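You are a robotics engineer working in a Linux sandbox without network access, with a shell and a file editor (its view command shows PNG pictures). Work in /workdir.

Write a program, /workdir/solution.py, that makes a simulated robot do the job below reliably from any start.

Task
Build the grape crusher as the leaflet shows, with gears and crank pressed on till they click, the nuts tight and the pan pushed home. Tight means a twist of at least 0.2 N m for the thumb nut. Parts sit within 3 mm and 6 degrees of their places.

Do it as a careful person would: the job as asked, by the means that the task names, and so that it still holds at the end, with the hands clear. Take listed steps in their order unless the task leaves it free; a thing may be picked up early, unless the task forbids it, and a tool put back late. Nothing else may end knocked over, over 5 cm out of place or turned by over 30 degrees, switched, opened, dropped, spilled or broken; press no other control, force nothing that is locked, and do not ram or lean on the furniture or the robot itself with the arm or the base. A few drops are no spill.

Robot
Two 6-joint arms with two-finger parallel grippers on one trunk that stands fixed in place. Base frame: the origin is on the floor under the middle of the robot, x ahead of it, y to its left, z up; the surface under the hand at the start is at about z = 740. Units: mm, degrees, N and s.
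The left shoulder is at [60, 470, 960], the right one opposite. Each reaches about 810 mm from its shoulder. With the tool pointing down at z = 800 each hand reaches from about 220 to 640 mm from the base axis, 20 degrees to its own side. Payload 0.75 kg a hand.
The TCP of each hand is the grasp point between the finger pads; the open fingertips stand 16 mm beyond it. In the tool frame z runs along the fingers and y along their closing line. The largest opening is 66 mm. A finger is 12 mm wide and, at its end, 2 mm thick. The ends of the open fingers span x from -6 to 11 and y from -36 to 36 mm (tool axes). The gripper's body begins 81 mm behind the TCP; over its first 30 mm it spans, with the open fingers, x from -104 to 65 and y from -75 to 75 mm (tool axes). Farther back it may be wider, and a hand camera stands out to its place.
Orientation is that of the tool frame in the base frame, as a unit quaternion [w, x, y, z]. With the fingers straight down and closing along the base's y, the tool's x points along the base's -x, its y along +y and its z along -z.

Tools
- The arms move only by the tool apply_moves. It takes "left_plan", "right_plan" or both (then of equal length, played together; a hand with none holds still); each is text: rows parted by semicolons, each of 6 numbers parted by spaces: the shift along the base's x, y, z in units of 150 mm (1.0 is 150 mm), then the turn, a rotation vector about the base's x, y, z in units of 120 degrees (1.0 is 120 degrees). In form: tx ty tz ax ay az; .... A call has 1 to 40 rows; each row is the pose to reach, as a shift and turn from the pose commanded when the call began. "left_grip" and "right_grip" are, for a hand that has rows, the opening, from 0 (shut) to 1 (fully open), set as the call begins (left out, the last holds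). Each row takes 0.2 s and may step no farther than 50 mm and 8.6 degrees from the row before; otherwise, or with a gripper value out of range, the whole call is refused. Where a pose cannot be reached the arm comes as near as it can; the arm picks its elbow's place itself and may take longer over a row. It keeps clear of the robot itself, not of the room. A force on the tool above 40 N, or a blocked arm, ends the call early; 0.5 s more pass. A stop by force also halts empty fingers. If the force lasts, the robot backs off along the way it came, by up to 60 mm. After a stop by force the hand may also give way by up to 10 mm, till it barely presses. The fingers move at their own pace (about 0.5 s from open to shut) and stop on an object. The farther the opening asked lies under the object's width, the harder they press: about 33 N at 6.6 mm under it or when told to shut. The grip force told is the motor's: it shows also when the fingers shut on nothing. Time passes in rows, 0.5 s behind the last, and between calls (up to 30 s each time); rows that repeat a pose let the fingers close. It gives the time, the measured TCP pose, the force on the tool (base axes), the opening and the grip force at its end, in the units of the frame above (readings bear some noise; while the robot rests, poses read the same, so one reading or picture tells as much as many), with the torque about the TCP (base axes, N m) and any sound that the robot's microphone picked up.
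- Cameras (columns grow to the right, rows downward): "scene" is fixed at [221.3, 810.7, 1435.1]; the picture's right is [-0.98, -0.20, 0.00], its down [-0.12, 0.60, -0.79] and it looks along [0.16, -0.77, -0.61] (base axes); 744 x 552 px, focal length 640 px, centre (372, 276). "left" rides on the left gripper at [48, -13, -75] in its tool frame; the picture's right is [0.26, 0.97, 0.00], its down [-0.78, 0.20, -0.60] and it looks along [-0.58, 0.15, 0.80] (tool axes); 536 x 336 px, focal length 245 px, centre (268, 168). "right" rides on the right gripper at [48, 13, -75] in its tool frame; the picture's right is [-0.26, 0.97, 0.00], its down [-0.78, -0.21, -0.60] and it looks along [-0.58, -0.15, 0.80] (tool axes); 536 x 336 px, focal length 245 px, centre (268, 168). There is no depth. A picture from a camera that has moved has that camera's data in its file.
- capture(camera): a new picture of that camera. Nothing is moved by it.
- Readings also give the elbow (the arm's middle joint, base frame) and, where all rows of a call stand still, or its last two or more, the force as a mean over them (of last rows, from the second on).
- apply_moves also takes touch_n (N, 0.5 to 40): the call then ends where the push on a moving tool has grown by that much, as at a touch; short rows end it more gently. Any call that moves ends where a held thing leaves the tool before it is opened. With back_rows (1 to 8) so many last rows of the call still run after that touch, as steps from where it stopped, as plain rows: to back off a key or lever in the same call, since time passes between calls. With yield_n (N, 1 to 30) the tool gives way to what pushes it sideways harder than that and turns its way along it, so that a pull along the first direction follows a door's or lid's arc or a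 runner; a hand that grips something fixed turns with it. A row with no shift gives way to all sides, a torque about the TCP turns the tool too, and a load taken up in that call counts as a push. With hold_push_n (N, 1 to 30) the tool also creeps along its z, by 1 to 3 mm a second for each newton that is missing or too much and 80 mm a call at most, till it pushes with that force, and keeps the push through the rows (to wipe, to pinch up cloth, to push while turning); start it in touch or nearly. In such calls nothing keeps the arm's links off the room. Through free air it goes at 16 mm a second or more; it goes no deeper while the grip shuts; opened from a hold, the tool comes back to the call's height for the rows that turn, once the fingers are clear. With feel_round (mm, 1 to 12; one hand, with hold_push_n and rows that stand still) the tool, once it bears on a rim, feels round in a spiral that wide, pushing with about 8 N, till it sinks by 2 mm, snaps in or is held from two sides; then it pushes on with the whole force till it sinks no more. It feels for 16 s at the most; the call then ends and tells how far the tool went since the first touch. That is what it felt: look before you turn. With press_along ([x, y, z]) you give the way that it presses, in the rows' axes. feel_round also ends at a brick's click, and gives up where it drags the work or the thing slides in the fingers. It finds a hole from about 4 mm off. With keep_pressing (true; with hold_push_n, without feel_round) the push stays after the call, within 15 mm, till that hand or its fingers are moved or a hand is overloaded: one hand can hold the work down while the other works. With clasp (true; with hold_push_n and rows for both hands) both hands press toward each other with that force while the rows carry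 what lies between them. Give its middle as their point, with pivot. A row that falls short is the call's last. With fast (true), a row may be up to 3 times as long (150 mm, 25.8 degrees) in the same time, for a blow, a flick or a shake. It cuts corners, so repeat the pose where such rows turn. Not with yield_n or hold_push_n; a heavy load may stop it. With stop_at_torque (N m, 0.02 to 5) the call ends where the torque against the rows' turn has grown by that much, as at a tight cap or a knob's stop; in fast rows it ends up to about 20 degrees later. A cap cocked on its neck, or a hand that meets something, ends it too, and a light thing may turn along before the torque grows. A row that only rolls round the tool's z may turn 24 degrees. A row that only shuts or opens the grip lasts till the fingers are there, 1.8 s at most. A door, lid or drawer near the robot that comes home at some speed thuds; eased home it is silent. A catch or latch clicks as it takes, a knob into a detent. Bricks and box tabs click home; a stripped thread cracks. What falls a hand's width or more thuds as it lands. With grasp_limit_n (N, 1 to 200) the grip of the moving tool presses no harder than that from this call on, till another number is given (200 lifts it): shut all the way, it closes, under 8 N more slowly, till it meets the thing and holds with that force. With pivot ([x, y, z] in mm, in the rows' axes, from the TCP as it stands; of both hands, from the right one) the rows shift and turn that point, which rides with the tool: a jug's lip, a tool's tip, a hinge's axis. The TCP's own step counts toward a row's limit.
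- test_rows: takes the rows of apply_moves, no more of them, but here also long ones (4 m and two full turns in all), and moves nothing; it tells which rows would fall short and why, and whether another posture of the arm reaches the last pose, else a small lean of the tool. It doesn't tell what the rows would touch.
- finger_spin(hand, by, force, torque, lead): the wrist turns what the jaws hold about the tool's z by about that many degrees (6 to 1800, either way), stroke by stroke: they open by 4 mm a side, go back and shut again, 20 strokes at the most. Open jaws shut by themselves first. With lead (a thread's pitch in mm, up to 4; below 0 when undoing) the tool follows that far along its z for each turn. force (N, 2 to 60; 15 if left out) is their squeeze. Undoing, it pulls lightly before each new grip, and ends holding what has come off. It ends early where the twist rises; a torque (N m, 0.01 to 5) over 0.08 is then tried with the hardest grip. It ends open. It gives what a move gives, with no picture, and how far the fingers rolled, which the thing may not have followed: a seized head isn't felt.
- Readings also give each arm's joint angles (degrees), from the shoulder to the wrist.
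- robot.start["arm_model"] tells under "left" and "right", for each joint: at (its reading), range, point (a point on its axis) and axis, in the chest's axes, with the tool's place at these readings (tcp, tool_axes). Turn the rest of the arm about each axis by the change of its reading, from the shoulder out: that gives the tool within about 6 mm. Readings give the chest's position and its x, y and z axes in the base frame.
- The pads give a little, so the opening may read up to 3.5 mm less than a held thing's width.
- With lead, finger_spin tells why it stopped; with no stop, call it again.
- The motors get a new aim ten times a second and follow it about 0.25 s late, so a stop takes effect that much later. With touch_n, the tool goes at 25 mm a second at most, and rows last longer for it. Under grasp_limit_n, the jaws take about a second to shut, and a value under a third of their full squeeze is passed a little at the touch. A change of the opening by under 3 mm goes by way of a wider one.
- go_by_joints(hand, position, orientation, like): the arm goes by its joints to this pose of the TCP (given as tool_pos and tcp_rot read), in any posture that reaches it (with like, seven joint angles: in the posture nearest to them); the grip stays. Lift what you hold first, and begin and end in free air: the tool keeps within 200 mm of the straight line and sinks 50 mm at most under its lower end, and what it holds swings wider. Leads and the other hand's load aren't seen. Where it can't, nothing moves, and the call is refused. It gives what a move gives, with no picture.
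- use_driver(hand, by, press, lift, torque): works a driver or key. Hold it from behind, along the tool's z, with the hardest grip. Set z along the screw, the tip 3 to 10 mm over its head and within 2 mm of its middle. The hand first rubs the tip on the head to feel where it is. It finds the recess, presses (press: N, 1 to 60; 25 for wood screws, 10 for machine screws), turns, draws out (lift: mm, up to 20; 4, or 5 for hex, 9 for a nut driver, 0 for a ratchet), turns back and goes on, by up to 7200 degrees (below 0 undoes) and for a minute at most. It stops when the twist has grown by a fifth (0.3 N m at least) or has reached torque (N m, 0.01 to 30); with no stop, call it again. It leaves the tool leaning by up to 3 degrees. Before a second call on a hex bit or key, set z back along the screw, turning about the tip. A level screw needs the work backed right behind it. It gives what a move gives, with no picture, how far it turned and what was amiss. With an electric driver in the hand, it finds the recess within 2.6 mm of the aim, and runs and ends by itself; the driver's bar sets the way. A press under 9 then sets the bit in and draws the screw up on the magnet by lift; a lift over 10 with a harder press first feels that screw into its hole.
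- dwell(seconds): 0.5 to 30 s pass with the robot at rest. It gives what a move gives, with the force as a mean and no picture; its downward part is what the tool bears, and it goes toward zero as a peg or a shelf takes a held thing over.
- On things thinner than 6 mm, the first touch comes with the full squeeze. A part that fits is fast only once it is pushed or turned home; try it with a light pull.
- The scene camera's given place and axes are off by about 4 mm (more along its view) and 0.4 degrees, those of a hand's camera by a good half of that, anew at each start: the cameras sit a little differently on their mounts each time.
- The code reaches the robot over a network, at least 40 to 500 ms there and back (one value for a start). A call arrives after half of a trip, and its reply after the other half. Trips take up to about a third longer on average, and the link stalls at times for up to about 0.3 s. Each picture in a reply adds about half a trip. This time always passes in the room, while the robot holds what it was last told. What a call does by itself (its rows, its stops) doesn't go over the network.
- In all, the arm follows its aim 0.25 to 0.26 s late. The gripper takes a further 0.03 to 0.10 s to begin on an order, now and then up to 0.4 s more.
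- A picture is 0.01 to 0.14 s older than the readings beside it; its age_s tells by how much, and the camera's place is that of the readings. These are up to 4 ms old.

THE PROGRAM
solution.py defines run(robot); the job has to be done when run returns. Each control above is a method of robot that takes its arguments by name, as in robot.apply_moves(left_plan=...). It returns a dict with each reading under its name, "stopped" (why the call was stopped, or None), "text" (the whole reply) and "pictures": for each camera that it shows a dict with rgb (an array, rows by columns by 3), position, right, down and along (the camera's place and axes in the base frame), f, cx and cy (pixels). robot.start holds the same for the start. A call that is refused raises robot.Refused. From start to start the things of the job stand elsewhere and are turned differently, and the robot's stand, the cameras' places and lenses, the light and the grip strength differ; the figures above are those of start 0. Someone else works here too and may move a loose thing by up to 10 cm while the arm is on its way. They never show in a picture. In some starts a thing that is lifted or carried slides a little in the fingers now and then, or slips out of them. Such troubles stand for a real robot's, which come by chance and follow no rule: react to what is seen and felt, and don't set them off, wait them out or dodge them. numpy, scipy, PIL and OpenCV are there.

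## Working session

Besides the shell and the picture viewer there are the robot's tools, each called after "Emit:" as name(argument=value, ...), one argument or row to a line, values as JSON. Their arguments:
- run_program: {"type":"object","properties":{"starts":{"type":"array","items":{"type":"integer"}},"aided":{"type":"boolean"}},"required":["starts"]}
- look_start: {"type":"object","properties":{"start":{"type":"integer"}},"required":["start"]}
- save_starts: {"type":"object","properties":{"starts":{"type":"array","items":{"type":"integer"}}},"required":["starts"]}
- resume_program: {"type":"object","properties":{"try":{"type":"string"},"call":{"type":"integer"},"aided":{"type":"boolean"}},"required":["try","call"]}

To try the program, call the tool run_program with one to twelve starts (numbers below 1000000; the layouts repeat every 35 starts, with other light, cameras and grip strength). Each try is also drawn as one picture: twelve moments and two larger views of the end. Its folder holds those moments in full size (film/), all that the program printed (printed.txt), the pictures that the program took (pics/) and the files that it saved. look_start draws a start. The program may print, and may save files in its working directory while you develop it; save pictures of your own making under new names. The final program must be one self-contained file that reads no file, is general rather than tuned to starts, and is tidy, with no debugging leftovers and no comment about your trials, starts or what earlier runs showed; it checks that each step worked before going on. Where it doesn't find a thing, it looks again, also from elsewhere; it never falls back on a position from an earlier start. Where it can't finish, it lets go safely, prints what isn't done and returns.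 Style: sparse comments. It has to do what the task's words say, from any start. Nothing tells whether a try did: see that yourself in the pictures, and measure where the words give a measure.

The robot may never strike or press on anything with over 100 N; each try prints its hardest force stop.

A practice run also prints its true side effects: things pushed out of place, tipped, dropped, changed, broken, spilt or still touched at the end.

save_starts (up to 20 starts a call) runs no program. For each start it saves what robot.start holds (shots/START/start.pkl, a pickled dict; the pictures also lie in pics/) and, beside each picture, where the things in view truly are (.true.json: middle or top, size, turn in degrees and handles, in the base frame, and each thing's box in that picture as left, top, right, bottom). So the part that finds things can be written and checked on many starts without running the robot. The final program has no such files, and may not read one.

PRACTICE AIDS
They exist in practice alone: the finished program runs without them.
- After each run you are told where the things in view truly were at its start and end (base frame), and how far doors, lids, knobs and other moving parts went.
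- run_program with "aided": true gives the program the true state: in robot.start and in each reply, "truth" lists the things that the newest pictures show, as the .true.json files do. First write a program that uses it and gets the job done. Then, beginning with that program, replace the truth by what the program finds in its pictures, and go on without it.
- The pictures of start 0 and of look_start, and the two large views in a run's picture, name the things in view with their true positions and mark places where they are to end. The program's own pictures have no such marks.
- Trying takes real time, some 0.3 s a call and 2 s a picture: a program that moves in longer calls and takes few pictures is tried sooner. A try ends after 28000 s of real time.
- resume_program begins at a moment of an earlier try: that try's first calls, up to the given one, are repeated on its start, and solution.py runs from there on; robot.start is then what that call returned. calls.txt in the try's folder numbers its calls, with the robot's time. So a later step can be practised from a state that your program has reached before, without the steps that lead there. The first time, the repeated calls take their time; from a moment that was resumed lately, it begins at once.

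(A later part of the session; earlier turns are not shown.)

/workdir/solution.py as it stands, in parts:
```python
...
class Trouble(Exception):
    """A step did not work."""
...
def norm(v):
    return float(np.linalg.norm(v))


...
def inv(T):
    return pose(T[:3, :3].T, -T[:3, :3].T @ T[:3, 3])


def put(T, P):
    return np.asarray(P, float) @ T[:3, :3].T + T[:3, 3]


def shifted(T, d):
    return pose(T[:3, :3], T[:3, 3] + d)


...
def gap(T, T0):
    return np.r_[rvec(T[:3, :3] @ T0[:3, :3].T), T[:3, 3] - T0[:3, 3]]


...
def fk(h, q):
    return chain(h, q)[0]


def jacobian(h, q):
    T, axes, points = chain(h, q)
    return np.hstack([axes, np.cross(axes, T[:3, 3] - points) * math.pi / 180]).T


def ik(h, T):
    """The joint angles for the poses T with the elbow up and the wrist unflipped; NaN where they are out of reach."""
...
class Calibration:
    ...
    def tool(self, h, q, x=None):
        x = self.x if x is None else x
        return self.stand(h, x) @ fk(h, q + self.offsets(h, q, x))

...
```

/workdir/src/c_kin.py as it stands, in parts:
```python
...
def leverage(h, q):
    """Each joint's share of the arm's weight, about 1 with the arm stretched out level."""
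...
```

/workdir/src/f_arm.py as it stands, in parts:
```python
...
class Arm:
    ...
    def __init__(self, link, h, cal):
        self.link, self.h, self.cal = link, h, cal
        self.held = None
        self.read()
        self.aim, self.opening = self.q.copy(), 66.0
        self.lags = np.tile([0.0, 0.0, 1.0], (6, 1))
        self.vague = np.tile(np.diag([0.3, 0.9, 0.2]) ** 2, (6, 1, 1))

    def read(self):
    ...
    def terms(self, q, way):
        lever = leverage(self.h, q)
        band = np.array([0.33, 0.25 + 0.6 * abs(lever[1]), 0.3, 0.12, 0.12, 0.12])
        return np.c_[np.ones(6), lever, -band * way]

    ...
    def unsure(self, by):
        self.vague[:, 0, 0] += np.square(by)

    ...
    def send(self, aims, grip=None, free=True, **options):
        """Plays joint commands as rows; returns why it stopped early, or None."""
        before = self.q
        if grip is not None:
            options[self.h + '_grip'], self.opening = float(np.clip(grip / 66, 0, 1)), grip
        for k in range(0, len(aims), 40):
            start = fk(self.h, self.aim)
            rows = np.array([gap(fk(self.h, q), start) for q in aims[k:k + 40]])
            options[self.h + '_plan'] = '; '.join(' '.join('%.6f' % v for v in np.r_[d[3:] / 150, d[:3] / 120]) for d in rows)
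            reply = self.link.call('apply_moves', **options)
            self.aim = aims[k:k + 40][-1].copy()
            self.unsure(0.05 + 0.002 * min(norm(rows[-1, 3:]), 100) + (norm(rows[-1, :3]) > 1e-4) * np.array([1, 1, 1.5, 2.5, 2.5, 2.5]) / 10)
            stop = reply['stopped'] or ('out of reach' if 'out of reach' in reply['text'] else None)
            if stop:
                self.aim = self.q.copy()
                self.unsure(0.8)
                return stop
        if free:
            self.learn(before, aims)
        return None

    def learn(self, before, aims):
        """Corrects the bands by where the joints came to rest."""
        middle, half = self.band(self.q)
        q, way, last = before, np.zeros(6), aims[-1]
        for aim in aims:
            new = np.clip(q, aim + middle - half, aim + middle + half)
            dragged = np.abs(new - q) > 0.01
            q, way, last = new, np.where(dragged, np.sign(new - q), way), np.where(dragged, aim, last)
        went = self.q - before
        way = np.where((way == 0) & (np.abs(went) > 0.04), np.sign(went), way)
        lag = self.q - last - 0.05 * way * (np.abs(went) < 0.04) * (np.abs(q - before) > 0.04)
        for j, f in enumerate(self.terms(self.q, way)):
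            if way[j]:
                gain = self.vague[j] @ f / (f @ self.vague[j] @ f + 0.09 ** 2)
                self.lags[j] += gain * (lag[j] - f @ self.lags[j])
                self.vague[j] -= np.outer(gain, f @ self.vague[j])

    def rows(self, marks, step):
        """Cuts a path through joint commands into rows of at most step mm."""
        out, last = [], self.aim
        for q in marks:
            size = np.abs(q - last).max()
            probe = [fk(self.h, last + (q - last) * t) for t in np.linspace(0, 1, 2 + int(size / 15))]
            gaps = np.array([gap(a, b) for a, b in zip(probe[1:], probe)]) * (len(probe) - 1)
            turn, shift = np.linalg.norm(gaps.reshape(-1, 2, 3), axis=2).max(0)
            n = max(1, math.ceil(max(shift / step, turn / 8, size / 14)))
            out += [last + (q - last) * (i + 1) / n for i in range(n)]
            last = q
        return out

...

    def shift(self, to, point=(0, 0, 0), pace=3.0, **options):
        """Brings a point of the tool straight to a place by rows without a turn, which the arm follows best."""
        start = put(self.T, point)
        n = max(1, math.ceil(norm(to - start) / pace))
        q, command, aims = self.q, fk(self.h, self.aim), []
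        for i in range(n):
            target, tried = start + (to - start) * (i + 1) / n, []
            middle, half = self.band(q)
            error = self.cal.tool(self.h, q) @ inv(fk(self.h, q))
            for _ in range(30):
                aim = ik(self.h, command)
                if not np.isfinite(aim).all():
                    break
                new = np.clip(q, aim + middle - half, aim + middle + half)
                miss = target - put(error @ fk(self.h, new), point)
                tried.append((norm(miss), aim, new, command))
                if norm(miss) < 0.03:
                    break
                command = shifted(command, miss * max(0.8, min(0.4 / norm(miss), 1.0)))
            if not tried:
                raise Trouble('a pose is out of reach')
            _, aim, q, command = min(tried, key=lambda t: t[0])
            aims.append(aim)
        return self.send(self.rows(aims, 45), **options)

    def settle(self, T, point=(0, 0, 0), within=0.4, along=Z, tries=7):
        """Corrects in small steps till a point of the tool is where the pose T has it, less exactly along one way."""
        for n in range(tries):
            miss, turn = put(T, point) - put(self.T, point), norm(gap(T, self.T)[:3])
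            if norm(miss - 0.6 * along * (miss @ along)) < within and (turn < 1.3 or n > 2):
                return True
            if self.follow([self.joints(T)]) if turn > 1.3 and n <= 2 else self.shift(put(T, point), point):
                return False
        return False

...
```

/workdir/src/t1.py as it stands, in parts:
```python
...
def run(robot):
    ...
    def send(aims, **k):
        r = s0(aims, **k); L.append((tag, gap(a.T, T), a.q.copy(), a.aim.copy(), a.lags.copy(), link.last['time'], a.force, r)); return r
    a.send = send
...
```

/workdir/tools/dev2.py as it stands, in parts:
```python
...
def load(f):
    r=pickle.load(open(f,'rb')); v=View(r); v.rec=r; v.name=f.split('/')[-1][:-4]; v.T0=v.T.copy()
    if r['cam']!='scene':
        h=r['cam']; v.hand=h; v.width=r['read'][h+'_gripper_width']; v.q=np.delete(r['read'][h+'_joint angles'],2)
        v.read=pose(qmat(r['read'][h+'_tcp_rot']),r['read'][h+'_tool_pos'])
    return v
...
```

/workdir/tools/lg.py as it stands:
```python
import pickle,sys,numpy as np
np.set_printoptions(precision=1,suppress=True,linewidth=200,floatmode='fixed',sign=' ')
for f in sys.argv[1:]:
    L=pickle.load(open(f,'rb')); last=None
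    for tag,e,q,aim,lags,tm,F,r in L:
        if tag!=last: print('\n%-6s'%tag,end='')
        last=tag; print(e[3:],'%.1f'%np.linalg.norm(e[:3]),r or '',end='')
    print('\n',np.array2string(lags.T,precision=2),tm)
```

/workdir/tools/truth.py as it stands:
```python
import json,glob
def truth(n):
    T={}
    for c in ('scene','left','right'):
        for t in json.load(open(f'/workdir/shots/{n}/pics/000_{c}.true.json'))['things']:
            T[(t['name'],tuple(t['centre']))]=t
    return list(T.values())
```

```bash
cd /workdir && cat > tools/lg7.py <<'EOF'
exec(open('/workdir/tools/dev2.py').read())
np.set_printoptions(precision=2,suppress=True,linewidth=200,floatmode='fixed',sign=' ')
L=pickle.load(open(sys.argv[1],'rb'))
for a,b in ((16,27),(70,97)):
  for i in range(a,b):
    tag,e,q,aim,lags,tm,F,r=L[i]; lev=leverage('right',q); band=np.array([0.33, 0.25 + 0.6 * abs(lev[1]), 0.3, 0.12, 0.12, 0.12])
    pl=L[i-1][4]; mid=pl[:,0]+pl[:,1]*lev; half=band*pl[:,2]
    print('%-6s'%tag,' | '.join('da %5.2f dq %5.2f lag %5.2f (%5.2f %5.2f)'%((aim-L[i-1][3])[j],(q-L[i-1][2])[j],(q-aim)[j],(mid-half)[j],(mid+half)[j]) for j in (1,2)),'z %.1f'%e[5])
  print()
EOF
python3 tools/lg7.py runs/014_start0/log.pkl
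```

```text
fix1   da  0.03 dq  0.01 lag  0.86 (-0.19  1.20) | da -0.09 dq -0.29 lag  1.21 ( 0.54  1.36) z 0.9
fix1   da -0.46 dq -0.06 lag  1.26 (-0.20  1.19) | da  1.17 dq  0.18 lag  0.22 ( 0.47  1.29) z 0.7
down   da  0.39 dq  0.01 lag  0.89 (-0.14  1.25) | da  1.14 dq  1.15 lag  0.23 ( 0.32  1.19) z 0.5
down   da  0.49 dq -0.06 lag  0.34 (-0.14  1.24) | da  1.21 dq  1.21 lag  0.23 ( 0.27  1.15) z 0.7
down   da  0.67 dq  0.77 lag  0.44 (-0.74  0.65) | da  1.37 dq  1.31 lag  0.17 ( 0.25  1.13) z -7.0
down   da  0.23 dq  0.21 lag  0.42 ( 0.22  0.96) | da -1.49 dq -0.62 lag  1.04 ( 0.20  1.08) z -1.5
up     da -0.91 dq  0.05 lag  1.38 ( 0.33  1.03) | da -1.67 dq -1.61 lag  1.09 ( 0.18  1.06) z -3.7
settle da  0.07 dq -0.01 lag  1.30 ( 0.46  1.27) | da -0.03 dq -0.05 lag  1.07 ( 0.20  1.08) z -0.3
fwd    da  1.18 dq  0.38 lag  0.50 ( 0.48  1.29) | da -0.34 dq -0.27 lag  1.14 ( 0.20  1.07) z -0.8
fwd    da  0.82 dq  0.87 lag  0.55 ( 0.50  1.31) | da -1.44 dq -1.69 lag  0.89 ( 0.23  1.11) z 0.8
line   da -1.72 dq -0.23 lag  2.04 ( 0.53  1.33) | da -4.62 dq -4.42 lag  1.09 ( 0.13  1.00) z -7.1

fix0   da -0.26 dq  0.02 lag  0.88 ( 0.47  1.61) | da -0.14 dq -0.18 lag  1.59 ( 0.78  1.56) z -1.0
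fix0   da  0.31 dq  0.03 lag  0.60 ( 0.47  1.61) | da -0.09 dq -0.06 lag  1.62 ( 0.79  1.57) z -1.2
fix0   da  0.14 dq -0.02 lag  0.43 ( 0.47  1.61) | da -0.12 dq  0.02 lag  1.75 ( 0.82  1.60) z -0.5
fix1   da  0.06 dq  0.03 lag  0.40 ( 0.44  1.58) | da -0.10 dq -0.05 lag  1.79 ( 0.92  1.70) z -0.5
fix1   da  0.12 dq -0.00 lag  0.28 ( 0.39  1.54) | da -0.23 dq -0.21 lag  1.82 ( 0.96  1.74) z 1.0
fix1   da  0.07 dq  0.31 lag  0.52 ( 0.32  1.47) | da -0.01 dq -0.59 lag  1.23 ( 0.99  1.78) z 1.0
fix1   da -1.03 dq  0.04 lag  1.59 ( 0.42  1.57) | da  0.55 dq  0.03 lag  0.71 ( 0.73  1.51) z -0.3
fix1   da -0.02 dq -0.03 lag  1.58 ( 0.42  1.57) | da  0.01 dq  0.02 lag  0.72 ( 0.72  1.50) z -0.8
fix1   da  1.11 dq  0.07 lag  0.54 ( 0.45  1.61) | da -0.82 dq -0.27 lag  1.27 ( 0.72  1.50) z 0.6
fix1   da -0.81 dq -0.08 lag  1.27 ( 0.50  1.65) | da  0.74 dq  0.47 lag  1.00 ( 0.61  1.38) z -1.4
down   da  0.28 dq -0.00 lag  0.99 ( 0.34  1.45) | da  1.04 dq  0.31 lag  0.27 ( 0.80  1.56) z 3.6
down   da  0.10 dq -0.03 lag  0.86 ( 0.33  1.45) | da  1.38 dq  0.97 lag -0.14 ( 0.52  1.28) z 4.8
down   da  0.08 dq -0.05 lag  0.73 ( 0.33  1.45) | da  1.54 dq  1.96 lag  0.28 ( 0.16  0.93) z -0.2
down   da  0.45 dq  0.30 lag  0.58 (-0.16  0.93) | da  1.21 dq  1.21 lag  0.28 ( 0.22  1.00) z -4.0
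up     da -0.19 dq  0.50 lag  1.27 ( 0.29  1.33) | da -3.54 dq -3.69 lag  0.13 ( 0.25  1.02) z 0.1
settle da -0.66 dq -0.10 lag  1.84 ( 0.57  1.59) | da  1.70 dq  1.79 lag  0.22 (-0.28  0.46) z -6.1
settle da -0.63 dq -0.20 lag  2.27 ( 0.69  1.73) | da  1.01 dq  1.20 lag  0.40 (-0.00  0.72) z -9.1
settle da  0.32 dq  0.03 lag  1.98 ( 1.12  2.17) | da -2.50 dq -1.99 lag  0.92 ( 0.35  1.08) z 0.5
settle da -0.42 dq -0.06 lag  2.33 ( 1.12  2.16) | da  1.35 dq  0.48 lag  0.04 ( 0.26  0.98) z -0.8
settle da -0.07 dq -0.08 lag  2.32 ( 1.23  2.28) | da -0.01 dq  0.04 lag  0.10 ( 0.14  0.87) z -0.2
fwd    da  1.86 dq  0.07 lag  0.53 ( 1.25  2.30) | da -2.04 dq -0.66 lag  1.48 ( 0.12  0.85) z 4.7
fwd    da  1.45 dq  1.30 lag  0.39 ( 0.85  1.97) | da -2.18 dq -2.11 lag  1.55 ( 0.43  1.18) z 3.6
line   da -0.30 dq  0.25 lag  0.94 ( 0.62  1.76) | da -4.96 dq -5.21 lag  1.31 ( 0.61  1.36) z -3.3
go     da -35.44 dq -34.94 lag  1.45 ( 0.63  1.51) | da 47.94 dq 47.04 lag  0.41 ( 0.55  1.31) z 0.9
line   da  2.23 dq  1.02 lag  0.24 ( 0.57  1.46) | da  3.23 dq  3.05 lag  0.23 ( 0.42  1.17) z 3.7
settle da -0.14 dq -0.02 lag  0.36 ( 0.28  1.17) | da  0.72 dq  0.67 lag  0.18 ( 0.25  1.01) z 0.5
fix0   da -0.26 dq  0.02 lag  0.64 ( 0.28  1.17) | da  0.03 dq  0.18 lag  0.32 ( 0.21  0.96) z -0.6
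```

```bash
cd /workdir && python3 - <<'EOF'
s=open('src/f_arm.py').read()
s=s.replace('''        self.lags = np.tile([0.0, 0.0, 1.0], (6, 1))
        self.vague = np.tile(np.diag([0.3, 0.9, 0.2]) ** 2, (6, 1, 1))
''','''        self.lags = np.c_[np.zeros(6), [0, 1.8, 0.9, 0.2, 0.3, 0], np.ones(6)]
        self.vague = np.tile(np.diag([0.15, 0.4, 0.15]) ** 2, (6, 1, 1))
        self.dice = np.random.default_rng(0)
''')
s=s.replace("band = np.array([0.33, 0.25 + 0.6 * abs(lever[1]), 0.3, 0.12, 0.12, 0.12])","band = [0.35, 0.1, 0.15, 0.13, 0.13, 0.2] + np.abs(lever) * [0, 1, 0.4, 0, 0, 0]")
s=s.replace("self.unsure(0.05 + 0.002 * min(norm(rows[-1, 3:]), 100) + (norm(rows[-1, :3]) > 1e-4) * np.array([1, 1, 1.5, 2.5, 2.5, 2.5]) / 10)",
"self.unsure(0.04 + 0.001 * min(norm(rows[-1, 3:]), 100) + (norm(rows[-1, :3]) > 1e-4) * np.array([0.05, 0.08, 0.15, 0.2, 0.2, 0.2]))")
i=s.index("        went = self.q - before"); j=s.index("    def rows(")
s=s[:i]+'''        went = self.q - before
        moving = np.abs(went) > 0.11
        way = np.where((way == 0) & moving, np.sign(went), way)
        for j, f in enumerate(self.terms(self.q, way)):
            surprise = self.q[j] - last[j] - f @ self.lags[j]
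            if way[j] and (moving[j] or surprise * way[j] < 0):
                gain = self.vague[j] @ f / (f @ self.vague[j] @ f + 0.1 ** 2)
                self.lags[j] += gain * surprise
                self.vague[j] -= np.outer(gain, f @ self.vague[j])

'''+s[j:]
i=s.index("    def shift("); j=s.index("    def settle(")
s=s[:i]+'''    def shift(self, to, point=(0, 0, 0), along=Z, pace=3.0, start=None, **options):
        """Brings a point of the tool straight to a place by rows without a turn, which the arm follows best.

        Each row is the one that misses least over draws of the bands; a miss along one way counts less."""
        q = self.q if start is None else start
        first = self.cal.tool(self.h, q)
        origin, command, aim, aims = put(first, point), fk(self.h, self.aim), self.aim, []
        draws = self.lags + np.einsum('jab,njb->nja', np.linalg.cholesky(self.vague), self.dice.normal(size=(16, 6, 3)))
        low, high = ((self.terms(q, way) * draws).sum(2) for way in (1, -1))
        low, high, Q = np.minimum(low, q - aim + 0.03), np.maximum(high, q - aim - 0.03), np.tile(q, (16, 1))
        W = np.diag([0.3] * 3 + [1.0] * 3)
        W[3:, 3:] -= 0.65 * np.outer(along, along)
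        n = max(1, math.ceil(norm(to - origin) / pace))
        for i in range(n):
            T, J, K = self.cal.tool(self.h, q), jacobian(self.h, q), np.linalg.inv(jacobian(self.h, aim))[:, 3:]
            J[3:] += np.cross(J[:3].T, T[:3, :3] @ point).T * math.pi / 180
            need = np.r_[gap(first, T)[:3], origin + (to - origin) * (i + 1) / n - put(T, point)]
            best = need[3:]
            for size in (9, 4, 1.5, 0.6, 0.2):
                U = best + self.dice.normal(size=(300, 3)) * size * (np.arange(300) > 0)[:, None]
                A = (aim + U @ K.T)[:, None]
                miss = ((np.clip(Q, A + low, A + high) - q) @ J.T - need) @ W
                best = U[((miss ** 2).sum(2).mean(1) + 0.0005 * ((U - need[3:]) ** 2).sum(1)).argmin()]
            m = max(1, math.ceil(norm(best) / (pace + 2)))
            aims += [ik(self.h, shifted(command, best * (k + 1) / m)) for k in range(m)]
            command, aim = shifted(command, best), aims[-1]
            if not np.isfinite(aim).all():
                raise Trouble('a pose is out of reach')
            Q = np.clip(Q, aim + low, aim + high)
            q = Q.mean(0)
        self.meant = q
        return self.send(aims, **options)

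'''+s[j:]
s=s.replace("self.shift(put(T, point), point):","self.shift(put(T, point), point, along):").replace("miss - 0.6 * along","miss - 0.7 * along")
open('src/f_arm.py','w').write(s)
s=open('src/t1.py').read()
s=s.replace("L.append((tag, gap(a.T, T), a.q.copy(), a.aim.copy(), a.lags.copy(), link.last['time'], a.force, r))","L.append((tag, gap(a.T, T), a.q.copy(), a.aim.copy(), a.lags.copy(), link.last['time'], aims, r))")
open('src/t1.py','w').write(s)
EOF
cat src/[a-k]_*.py src/t1.py > solution.py
```

```text
(no output)
```

Emit:
run_program(
  starts=[0,3],
)

```text
start 0: the program ran to its end; ended at 120 s after 96 calls; force stops 0; side effects: none; picture: runs/015_start0/film.png
truly, at the start (base frame, mm): mash pan middle [348.0, 315.0, 773.0], turned 81.0 degrees; bearing block middle [623.0, 59.0, 748.0], turned 89.0 degrees; bearing block middle [349.0, -38.0, 748.0], turned 29.0 degrees; bearing block middle [442.0, 83.0, 748.0], turned -59.0 degrees; bearing block middle [472.0, 389.0, 748.0], turned -45.0 degrees; short shaft roller middle [434.0, -255.0, 776.0], turned -86.0 degrees; long shaft roller middle [428.0, -326.0, 776.0], turned -86.0 degrees; clamp bar middle [443.0, -521.0, 749.0], turned 176.0 degrees; clamp bar middle [664.0, -437.0, 747.0], turned -94.0 degrees; hopper middle [601.0, 258.0, 775.0], turned -15.0 degrees; gear middle [490.0, -388.0, 795.0], turned -86.0 degrees; gear middle [494.0, -452.0, 795.0], turned -86.0 degrees; crank middle [366.0, 153.0, 798.0], turned -90.0 degrees; thumb nut middle [304.0, -232.0, 748.0], turned -22.0 degrees; thumb nut middle [560.0, -285.0, 759.0], turned -61.0 degrees; thumb nut middle [315.0, -414.0, 748.0], turned 32.0 degrees
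truly, at the end (base frame, mm): mash pan middle [348.0, 315.0, 773.0], turned 81.0 degrees; bearing block middle [623.0, 59.0, 748.0], turned 89.0 degrees; bearing block middle [349.0, -38.0, 748.0], turned 29.0 degrees; bearing block middle [442.0, 83.0, 748.0], turned -59.0 degrees; bearing block middle [472.0, 389.0, 748.0], turned -45.0 degrees; short shaft roller middle [434.0, -255.0, 776.0], turned -86.0 degrees; clamp bar middle [664.0, -437.0, 747.0], turned -94.0 degrees; hopper middle [601.0, 258.0, 775.0], turned -15.0 degrees; crank middle [366.0, 153.0, 798.0], turned -90.0 degrees; thumb nut middle [304.0, -232.0, 748.0], turned -22.0 degrees; crusher frame middle [465.0, -50.0, 811.0], turned -90.0 degrees; roller board middle [475.0, -351.0, 775.0], turned -86.0 degrees; cocktail napkin middle [405.0, 598.0, 755.0], its own corners [[382.0, 620.0, 744.0], [371.0, 720.0, 741.0], [394.0, 536.0, 773.0], [487.0, 552.0, 740.0]], 32% lying open; grape crusher leaflet middle [793.0, -65.0, 873.0], turned -95.0 degrees; hopper board middle [440.0, 242.0, 787.0], turned -90.0 degrees; checked tea towel middle [567.0, 599.0, 759.0], its own corners [[654.0, 565.0, 750.0], [580.0, 641.0, 741.0], [474.0, 682.0, 741.0], [584.0, 534.0, 782.0]], 20% lying open

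start 3: the program ran to its end; ended at 121 s after 87 calls; force stops 0; side effects: none; picture: runs/015_start3/film.png
truly, at the start (base frame, mm): mash pan middle [439.0, 346.0, 773.0], turned -170.0 degrees; bearing block middle [454.0, 457.0, 748.0], turned 70.0 degrees; bearing block middle [561.0, 184.0, 759.0], turned 154.0 degrees; bearing block middle [437.0, 135.0, 748.0], turned -99.0 degrees; bearing block middle [600.0, 135.0, 748.0], turned 73.0 degrees; short shaft roller middle [449.0, -205.0, 776.0], turned -90.0 degrees; long shaft roller middle [439.0, -275.0, 776.0], turned -90.0 degrees; clamp bar middle [693.0, -351.0, 749.0], turned -75.0 degrees; clamp bar middle [628.0, -219.0, 760.0], turned -92.0 degrees; hopper middle [661.0, 331.0, 774.0], turned 42.0 degrees; gear middle [498.0, -341.0, 795.0], turned -90.0 degrees; gear middle [498.0, -405.0, 795.0], turned -90.0 degrees; crank middle [416.0, 203.0, 798.0], turned -90.0 degrees; thumb nut middle [589.0, -353.0, 759.0], turned 19.0 degrees; thumb nut middle [301.0, -421.0, 748.0], turned 129.0 degrees; thumb nut middle [394.0, -74.0, 748.0], turned 25.0 degrees
truly, at the end (base frame, mm): mash pan middle [439.0, 346.0, 773.0], turned -170.0 degrees; bearing block middle [454.0, 457.0, 748.0], turned 70.0 degrees; bearing block middle [561.0, 184.0, 759.0], turned 154.0 degrees; bearing block middle [437.0, 135.0, 748.0], turned -99.0 degrees; bearing block middle [600.0, 135.0, 748.0], turned 73.0 degrees; short shaft roller middle [449.0, -205.0, 776.0], turned -90.0 degrees; clamp bar middle [693.0, -351.0, 749.0], turned -75.0 degrees; clamp bar middle [628.0, -219.0, 760.0], turned -92.0 degrees; hopper middle [661.0, 331.0, 774.0], turned 42.0 degrees;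 gear middle [498.0, -341.0, 795.0], turned -90.0 degrees; gear middle [498.0, -405.0, 795.0], turned -90.0 degrees; crank middle [416.0, 203.0, 798.0], turned -90.0 degrees; thumb nut middle [589.0, -353.0, 759.0], turned 19.0 degrees; thumb nut middle [301.0, -421.0, 748.0], turned 129.0 degrees; thumb nut middle [394.0, -74.0, 748.0], turned 25.0 degrees; thumb nut middle [339.0, -338.0, 759.0], turned -35.0 degrees
```

```bash
cd /workdir && python3 tools/lg.py runs/015_start*/log.pkl | sed 's/  */ /g; s/\[ /[/g'
```

```text
go [1.0 0.5 1.9] 0.3 
line [-0.3 -2.1 -1.5] 0.3 
settle[1.6 -0.2 1.5] 0.6 [0.2 -1.1 0.5] 1.1 [0.4 -1.0 0.7] 1.0 [0.0 0.5 1.0] 1.0 [-0.3 1.0 1.0] 1.0 [-0.4 1.0 1.1] 1.0 [-1.1 0.8 0.9] 1.1 
fix0 [-0.2 0.8 1.7] 0.7 [-0.7 0.3 1.0] 0.8 [-0.4 0.9 0.5] 0.6 [-1.1 0.1 -1.2] 0.9 [-0.8 0.4 -2.4] 0.6 [-2.2 -0.3 -3.1] 1.1 [-0.1 1.1 2.5] 0.6 
fix1 [1.0 0.4 2.3] 0.6 [0.1 -0.1 0.4] 0.9 
down [-0.0 -0.5 0.5] 0.5 [0.8 0.0 1.4] 0.6 [1.6 0.6 1.8] 0.3 [-0.0 -0.7 -0.5] 0.3 
up [-0.9 -0.6 -2.1] 1.2 
settle[0.5 -0.1 1.0] 0.7 [0.4 -0.3 0.5] 0.7 [0.5 -0.3 0.5] 0.7 [-0.1 -0.2 -0.2] 0.7 
fwd [-0.7 0.7 -0.7] 0.6 [-1.3 -0.3 0.5] 0.6 
line [0.2 -0.1 0.1] 0.2 
go [0.3 2.0 0.7] 0.4 
line [-0.3 -0.9 -0.9] 0.4 
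settle[-0.5 -0.8 -1.9] 0.5 [-0.7 -1.2 -0.8] 0.7 [0.2 -0.6 -0.9] 0.8 [0.3 -0.5 0.1] 0.9 [-0.5 0.2 0.2] 0.9 [-0.3 -0.0 0.3] 0.8 
fix0 [0.2 -0.1 0.4] 0.9 
down [1.4 0.8 2.3] 0.7 [-0.1 -0.1 -0.5] 0.6 [-0.4 -0.2 -0.0] 0.9 [1.1 0.7 0.7] 0.6 
up [-1.0 -0.3 -2.1] 1.4 
settle[0.8 0.3 0.2] 0.3 [-0.8 -0.5 0.3] 0.3 [0.1 -0.2 0.4] 0.2 
fwd [-0.9 0.3 0.3] 0.6 [-0.2 -0.6 -1.0] 0.6 
line [0.3 0.3 0.9] 0.2 
go [1.0 -1.4 -2.6] 0.4 
line [0.1 1.1 0.4] 0.6 
settle[-0.5 1.0 -0.9] 0.8 [-0.8 0.8 -1.4] 1.0 [-1.0 1.1 -1.7] 1.0 [-0.6 1.6 -1.3] 0.7 [1.4 -1.2 -1.3] 0.9 [-0.2 0.1 -2.0] 1.0 [-0.6 0.5 -2.4] 1.0 
fix0 [-0.5 0.1 -2.2] 1.4 [0.2 0.2 2.6] 0.2 [-0.3 -0.6 0.1] 0.2 [-0.3 -1.1 -1.5] 0.3 [0.6 -0.3 -0.2] 0.7 [0.3 0.2 -0.3] 0.7 
down [0.2 0.2 1.1] 1.2 [0.1 0.3 1.2] 1.6 [-0.2 -0.3 -0.6] 1.9 [-0.5 -0.7 -1.2] 2.1 
up [0.0 0.2 0.8] 1.3 
settle[0.2 0.1 -0.1] 0.1 
fwd [0.1 -0.5 1.0] 0.3 [0.4 -0.3 -1.1] 0.3 
line [0.2 0.1 3.0] 0.5 
go [0.3 0.3 1.1] 0.4 
line [-0.3 0.0 -2.8] 0.2 
settle[0.4 0.2 -0.6] 0.6 [0.1 0.1 -0.1] 0.8 
fix0 [0.1 -0.3 0.1] 1.1 
fix1 [0.1 0.3 0.4] 0.8 
down [-0.4 0.1 0.6] 0.5 [0.5 1.0 0.7] 0.9 [-0.3 0.5 -0.1] 0.6 [0.9 0.5 1.1] 0.6 
up [0.1 0.3 -0.4] 1.3 
settle[-0.1 0.1 1.4] 1.1 [-1.3 -0.7 -1.3] 1.2 [0.5 0.8 1.5] 0.7 [-0.8 -0.4 -0.7] 1.1 [-0.8 -0.4 -0.5] 1.1 [-0.4 -0.0 0.0] 1.0 
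fwd [0.0 0.4 1.0] 0.6 [0.3 0.4 -0.2] 0.5 
line [-0.6 0.5 1.0] 0.3 
 [[0.12 -0.05 0.04 0.05 0.26 -0.03]
 [0.00 1.75 0.66 0.19 -0.15 0.00]
 [0.99 1.04 0.98 0.72 1.09 0.85]] 119.9

go [-0.1 -0.5 1.0] 0.4 
line [0.7 -0.3 0.7] 0.1 
settle[0.3 -0.4 -0.4] 0.1 [0.1 -0.3 -0.7] 0.2 
fix0 [0.1 -0.8 -0.9] 0.2 [-0.3 -0.6 -1.6] 0.3 [0.1 -0.1 -1.2] 0.8 
fix1 [1.1 -1.0 0.6] 1.1 [0.9 -1.2 0.5] 1.2 [0.9 -1.3 0.7] 1.1 [0.6 -1.6 -0.4] 1.3 [-1.0 1.2 -0.1] 1.1 [0.9 -1.3 0.1] 1.1 [0.4 -0.7 0.0] 1.1 
down [0.7 -0.1 1.1] 0.6 [0.7 0.2 0.6] 0.2 [-0.5 -0.1 -0.7] 0.4 [-0.1 -0.4 -1.7] 0.7 
up [-0.5 -0.6 -2.0] 1.8 
settle[-0.6 0.9 1.5] 0.5 [-1.3 0.8 -0.8] 0.6 [-0.5 0.6 -0.6] 0.7 [-0.0 -0.1 -0.5] 0.7 
fwd [0.6 -0.9 1.3] 0.9 [0.2 -0.2 0.1] 0.9 
line [0.7 0.2 -0.2] 0.3 
go [-0.3 -0.3 1.0] 0.3 
line [0.5 0.1 -0.2] 0.1 
settle[0.2 -0.2 -0.5] 0.2 
fix0 [-0.1 -0.6 -0.5] 0.4 [0.3 -0.2 -0.8] 0.3 
down [0.5 -0.0 0.1] 0.7 [0.4 0.0 0.3] 0.1 [0.4 0.3 -0.8] 0.8 [-0.5 -0.5 -0.1] 0.4 
up [-0.2 -0.3 0.1] 0.7 
settle[0.5 0.3 -0.3] 0.9 [-0.1 -0.0 -0.3] 1.1 
fwd [-0.7 -0.9 0.5] 0.7 [0.4 1.0 0.4] 0.7 
line [1.0 0.7 1.5] 0.2 
go [-1.8 2.1 -0.8] 0.1 
line [-0.8 0.1 -2.9] 0.3 
settle[0.0 -0.3 -0.1] 0.8 
fix0 [0.7 0.4 2.8] 0.9 [0.2 -0.2 0.5] 1.1 
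fix1 [-0.2 -0.2 -0.3] 1.0 
down [0.5 -0.3 1.9] 0.5 [0.5 -0.4 1.8] 0.3 [-0.7 -1.0 -3.9] 0.3 [0.2 -0.4 1.0] 0.7 
up [0.3 -0.4 -1.6] 1.2 
settle[0.4 -0.1 2.6] 1.1 [0.6 -0.3 1.5] 1.0 [0.5 -0.6 0.2] 1.0 [0.5 -0.7 0.1] 1.0 [0.6 -0.7 0.1] 1.0 [0.6 -0.8 0.0] 1.0 [0.6 -0.8 0.0] 1.0 
fwd [-0.3 2.4 1.2] 0.8 [0.3 -0.2 -0.2] 0.8 
line [-0.2 -0.6 1.2] 0.2 
go [-0.3 -1.7 -0.1] 0.3 
line [1.8 0.5 0.1] 0.3 
settle[-0.3 -0.8 -2.2] 0.6 [0.9 1.1 2.1] 0.5 [0.7 0.7 1.8] 0.6 [-0.1 0.0 0.5] 0.7 
fix0 [0.6 0.2 0.5] 0.7 [-0.2 -0.4 -0.5] 0.9 [-0.1 -0.2 -0.6] 0.8 
fix1 [0.7 -0.9 -0.5] 0.6 [0.3 -0.9 -0.5] 0.6 [-0.1 -0.4 -0.3] 0.6 [0.3 0.4 -0.2] 0.5 [0.2 -0.1 -0.3] 0.6 
down [0.3 0.3 1.1] 0.4 [0.9 0.7 1.1] 0.5 [-0.5 -0.5 -0.6] 0.3 [0.2 0.5 0.4] 0.3 
up [-0.9 -1.0 -1.2] 0.7 
settle[0.2 -0.0 0.5] 0.2 
fwd [0.6 0.1 1.0] 0.6 [0.7 -0.4 0.0] 0.6 
line [0.3 -0.0 -0.5] 0.3 
 [[-0.04 0.02 -0.42 0.10 0.29 -0.06]
 [0.00 1.66 1.11 0.16 -0.04 0.00]
 [1.03 0.91 1.17 0.89 1.13 1.14]] 121.2
```

```bash
cd /workdir
python3 - <<'EOF'
exec(open('/workdir/tools/truth.py').read())
import collections
print(collections.Counter(t['name'] for s in range(35) for t in truth(s)))
for s in range(35):
    for t in truth(s):
        if 'leaf' in t['name'] or 'frame' in t['name']: print(s,t)
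EOF
grep -h -o "leaflet middle[^;]*" -r runs/*/printed.txt | head; tail -30 runs/015_start0/calls.txt | cut -c1-150 | head -5; ls runs/015_start0 runs/006_start0 | head -100 | tr '\n' ' '
```

```text
Counter({'bearing block': 137, 'thumb nut': 108, 'clamp bar': 70, 'gear': 70, 'mash pan': 35, 'short shaft roller': 35, 'long shaft roller': 35, 'hopper': 35, 'crank': 35})
67 82.8 s apply_moves
68 83.9 s apply_moves
69 85.2 s apply_moves
70 86.5 s apply_moves
71 87.6 s apply_moves
runs/006_start0: Lblk00.pkl Lblk00.png Lblk01.pkl Lblk01.png Lblk02.pkl Lblk02.png Lblk03.pkl Lblk03.png Lblk04.pkl Lblk04.png Lblk05.pkl Lblk05.png Lblk06.pkl Lblk06.png Lcrank00.pkl Lcrank00.png Lcrank01.pkl Lcrank01.png Lcrank02.pkl Lcrank02.png Lcrank03.pkl Lcrank03.png Lcrank04.pkl Lcrank04.png Lcrank05.pkl Lcrank05.png Lhop00.pkl Lhop00.png Lhop01.pkl Lhop01.png Lhop02.pkl Lhop02.png Lhop03.pkl Lhop03.png Lpan00.pkl Lpan00.png Lpan01.pkl Lpan01.png Lpan02.pkl Lpan02.png Lpan03.pkl Lpan03.png Lpan04.pkl Lpan04.png bar00.pkl bar00.png bar01.pkl bar01.png bar02.pkl bar02.png bar03.pkl bar03.png bar200.pkl bar200.png blk00.pkl blk00.png calls.txt f00.pkl f00.png f01.pkl f01.png f02.pkl f02.png f03.pkl f03.png f04.pkl f04.png f05.pkl f05.png f06.pkl f06.png f07.pkl f07.png f08.pkl f08.png f09.pkl f09.png f10.pkl f10.png f11.pkl f11.png f12.pkl f12.png film film.png gear00.pkl gear00.png gear01.pkl gear01.png gear02.pkl gear02.png gear03.pkl gear03.png gear04.pkl gear04.png gear05.pkl gear05.png half.pkl half.png 
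```

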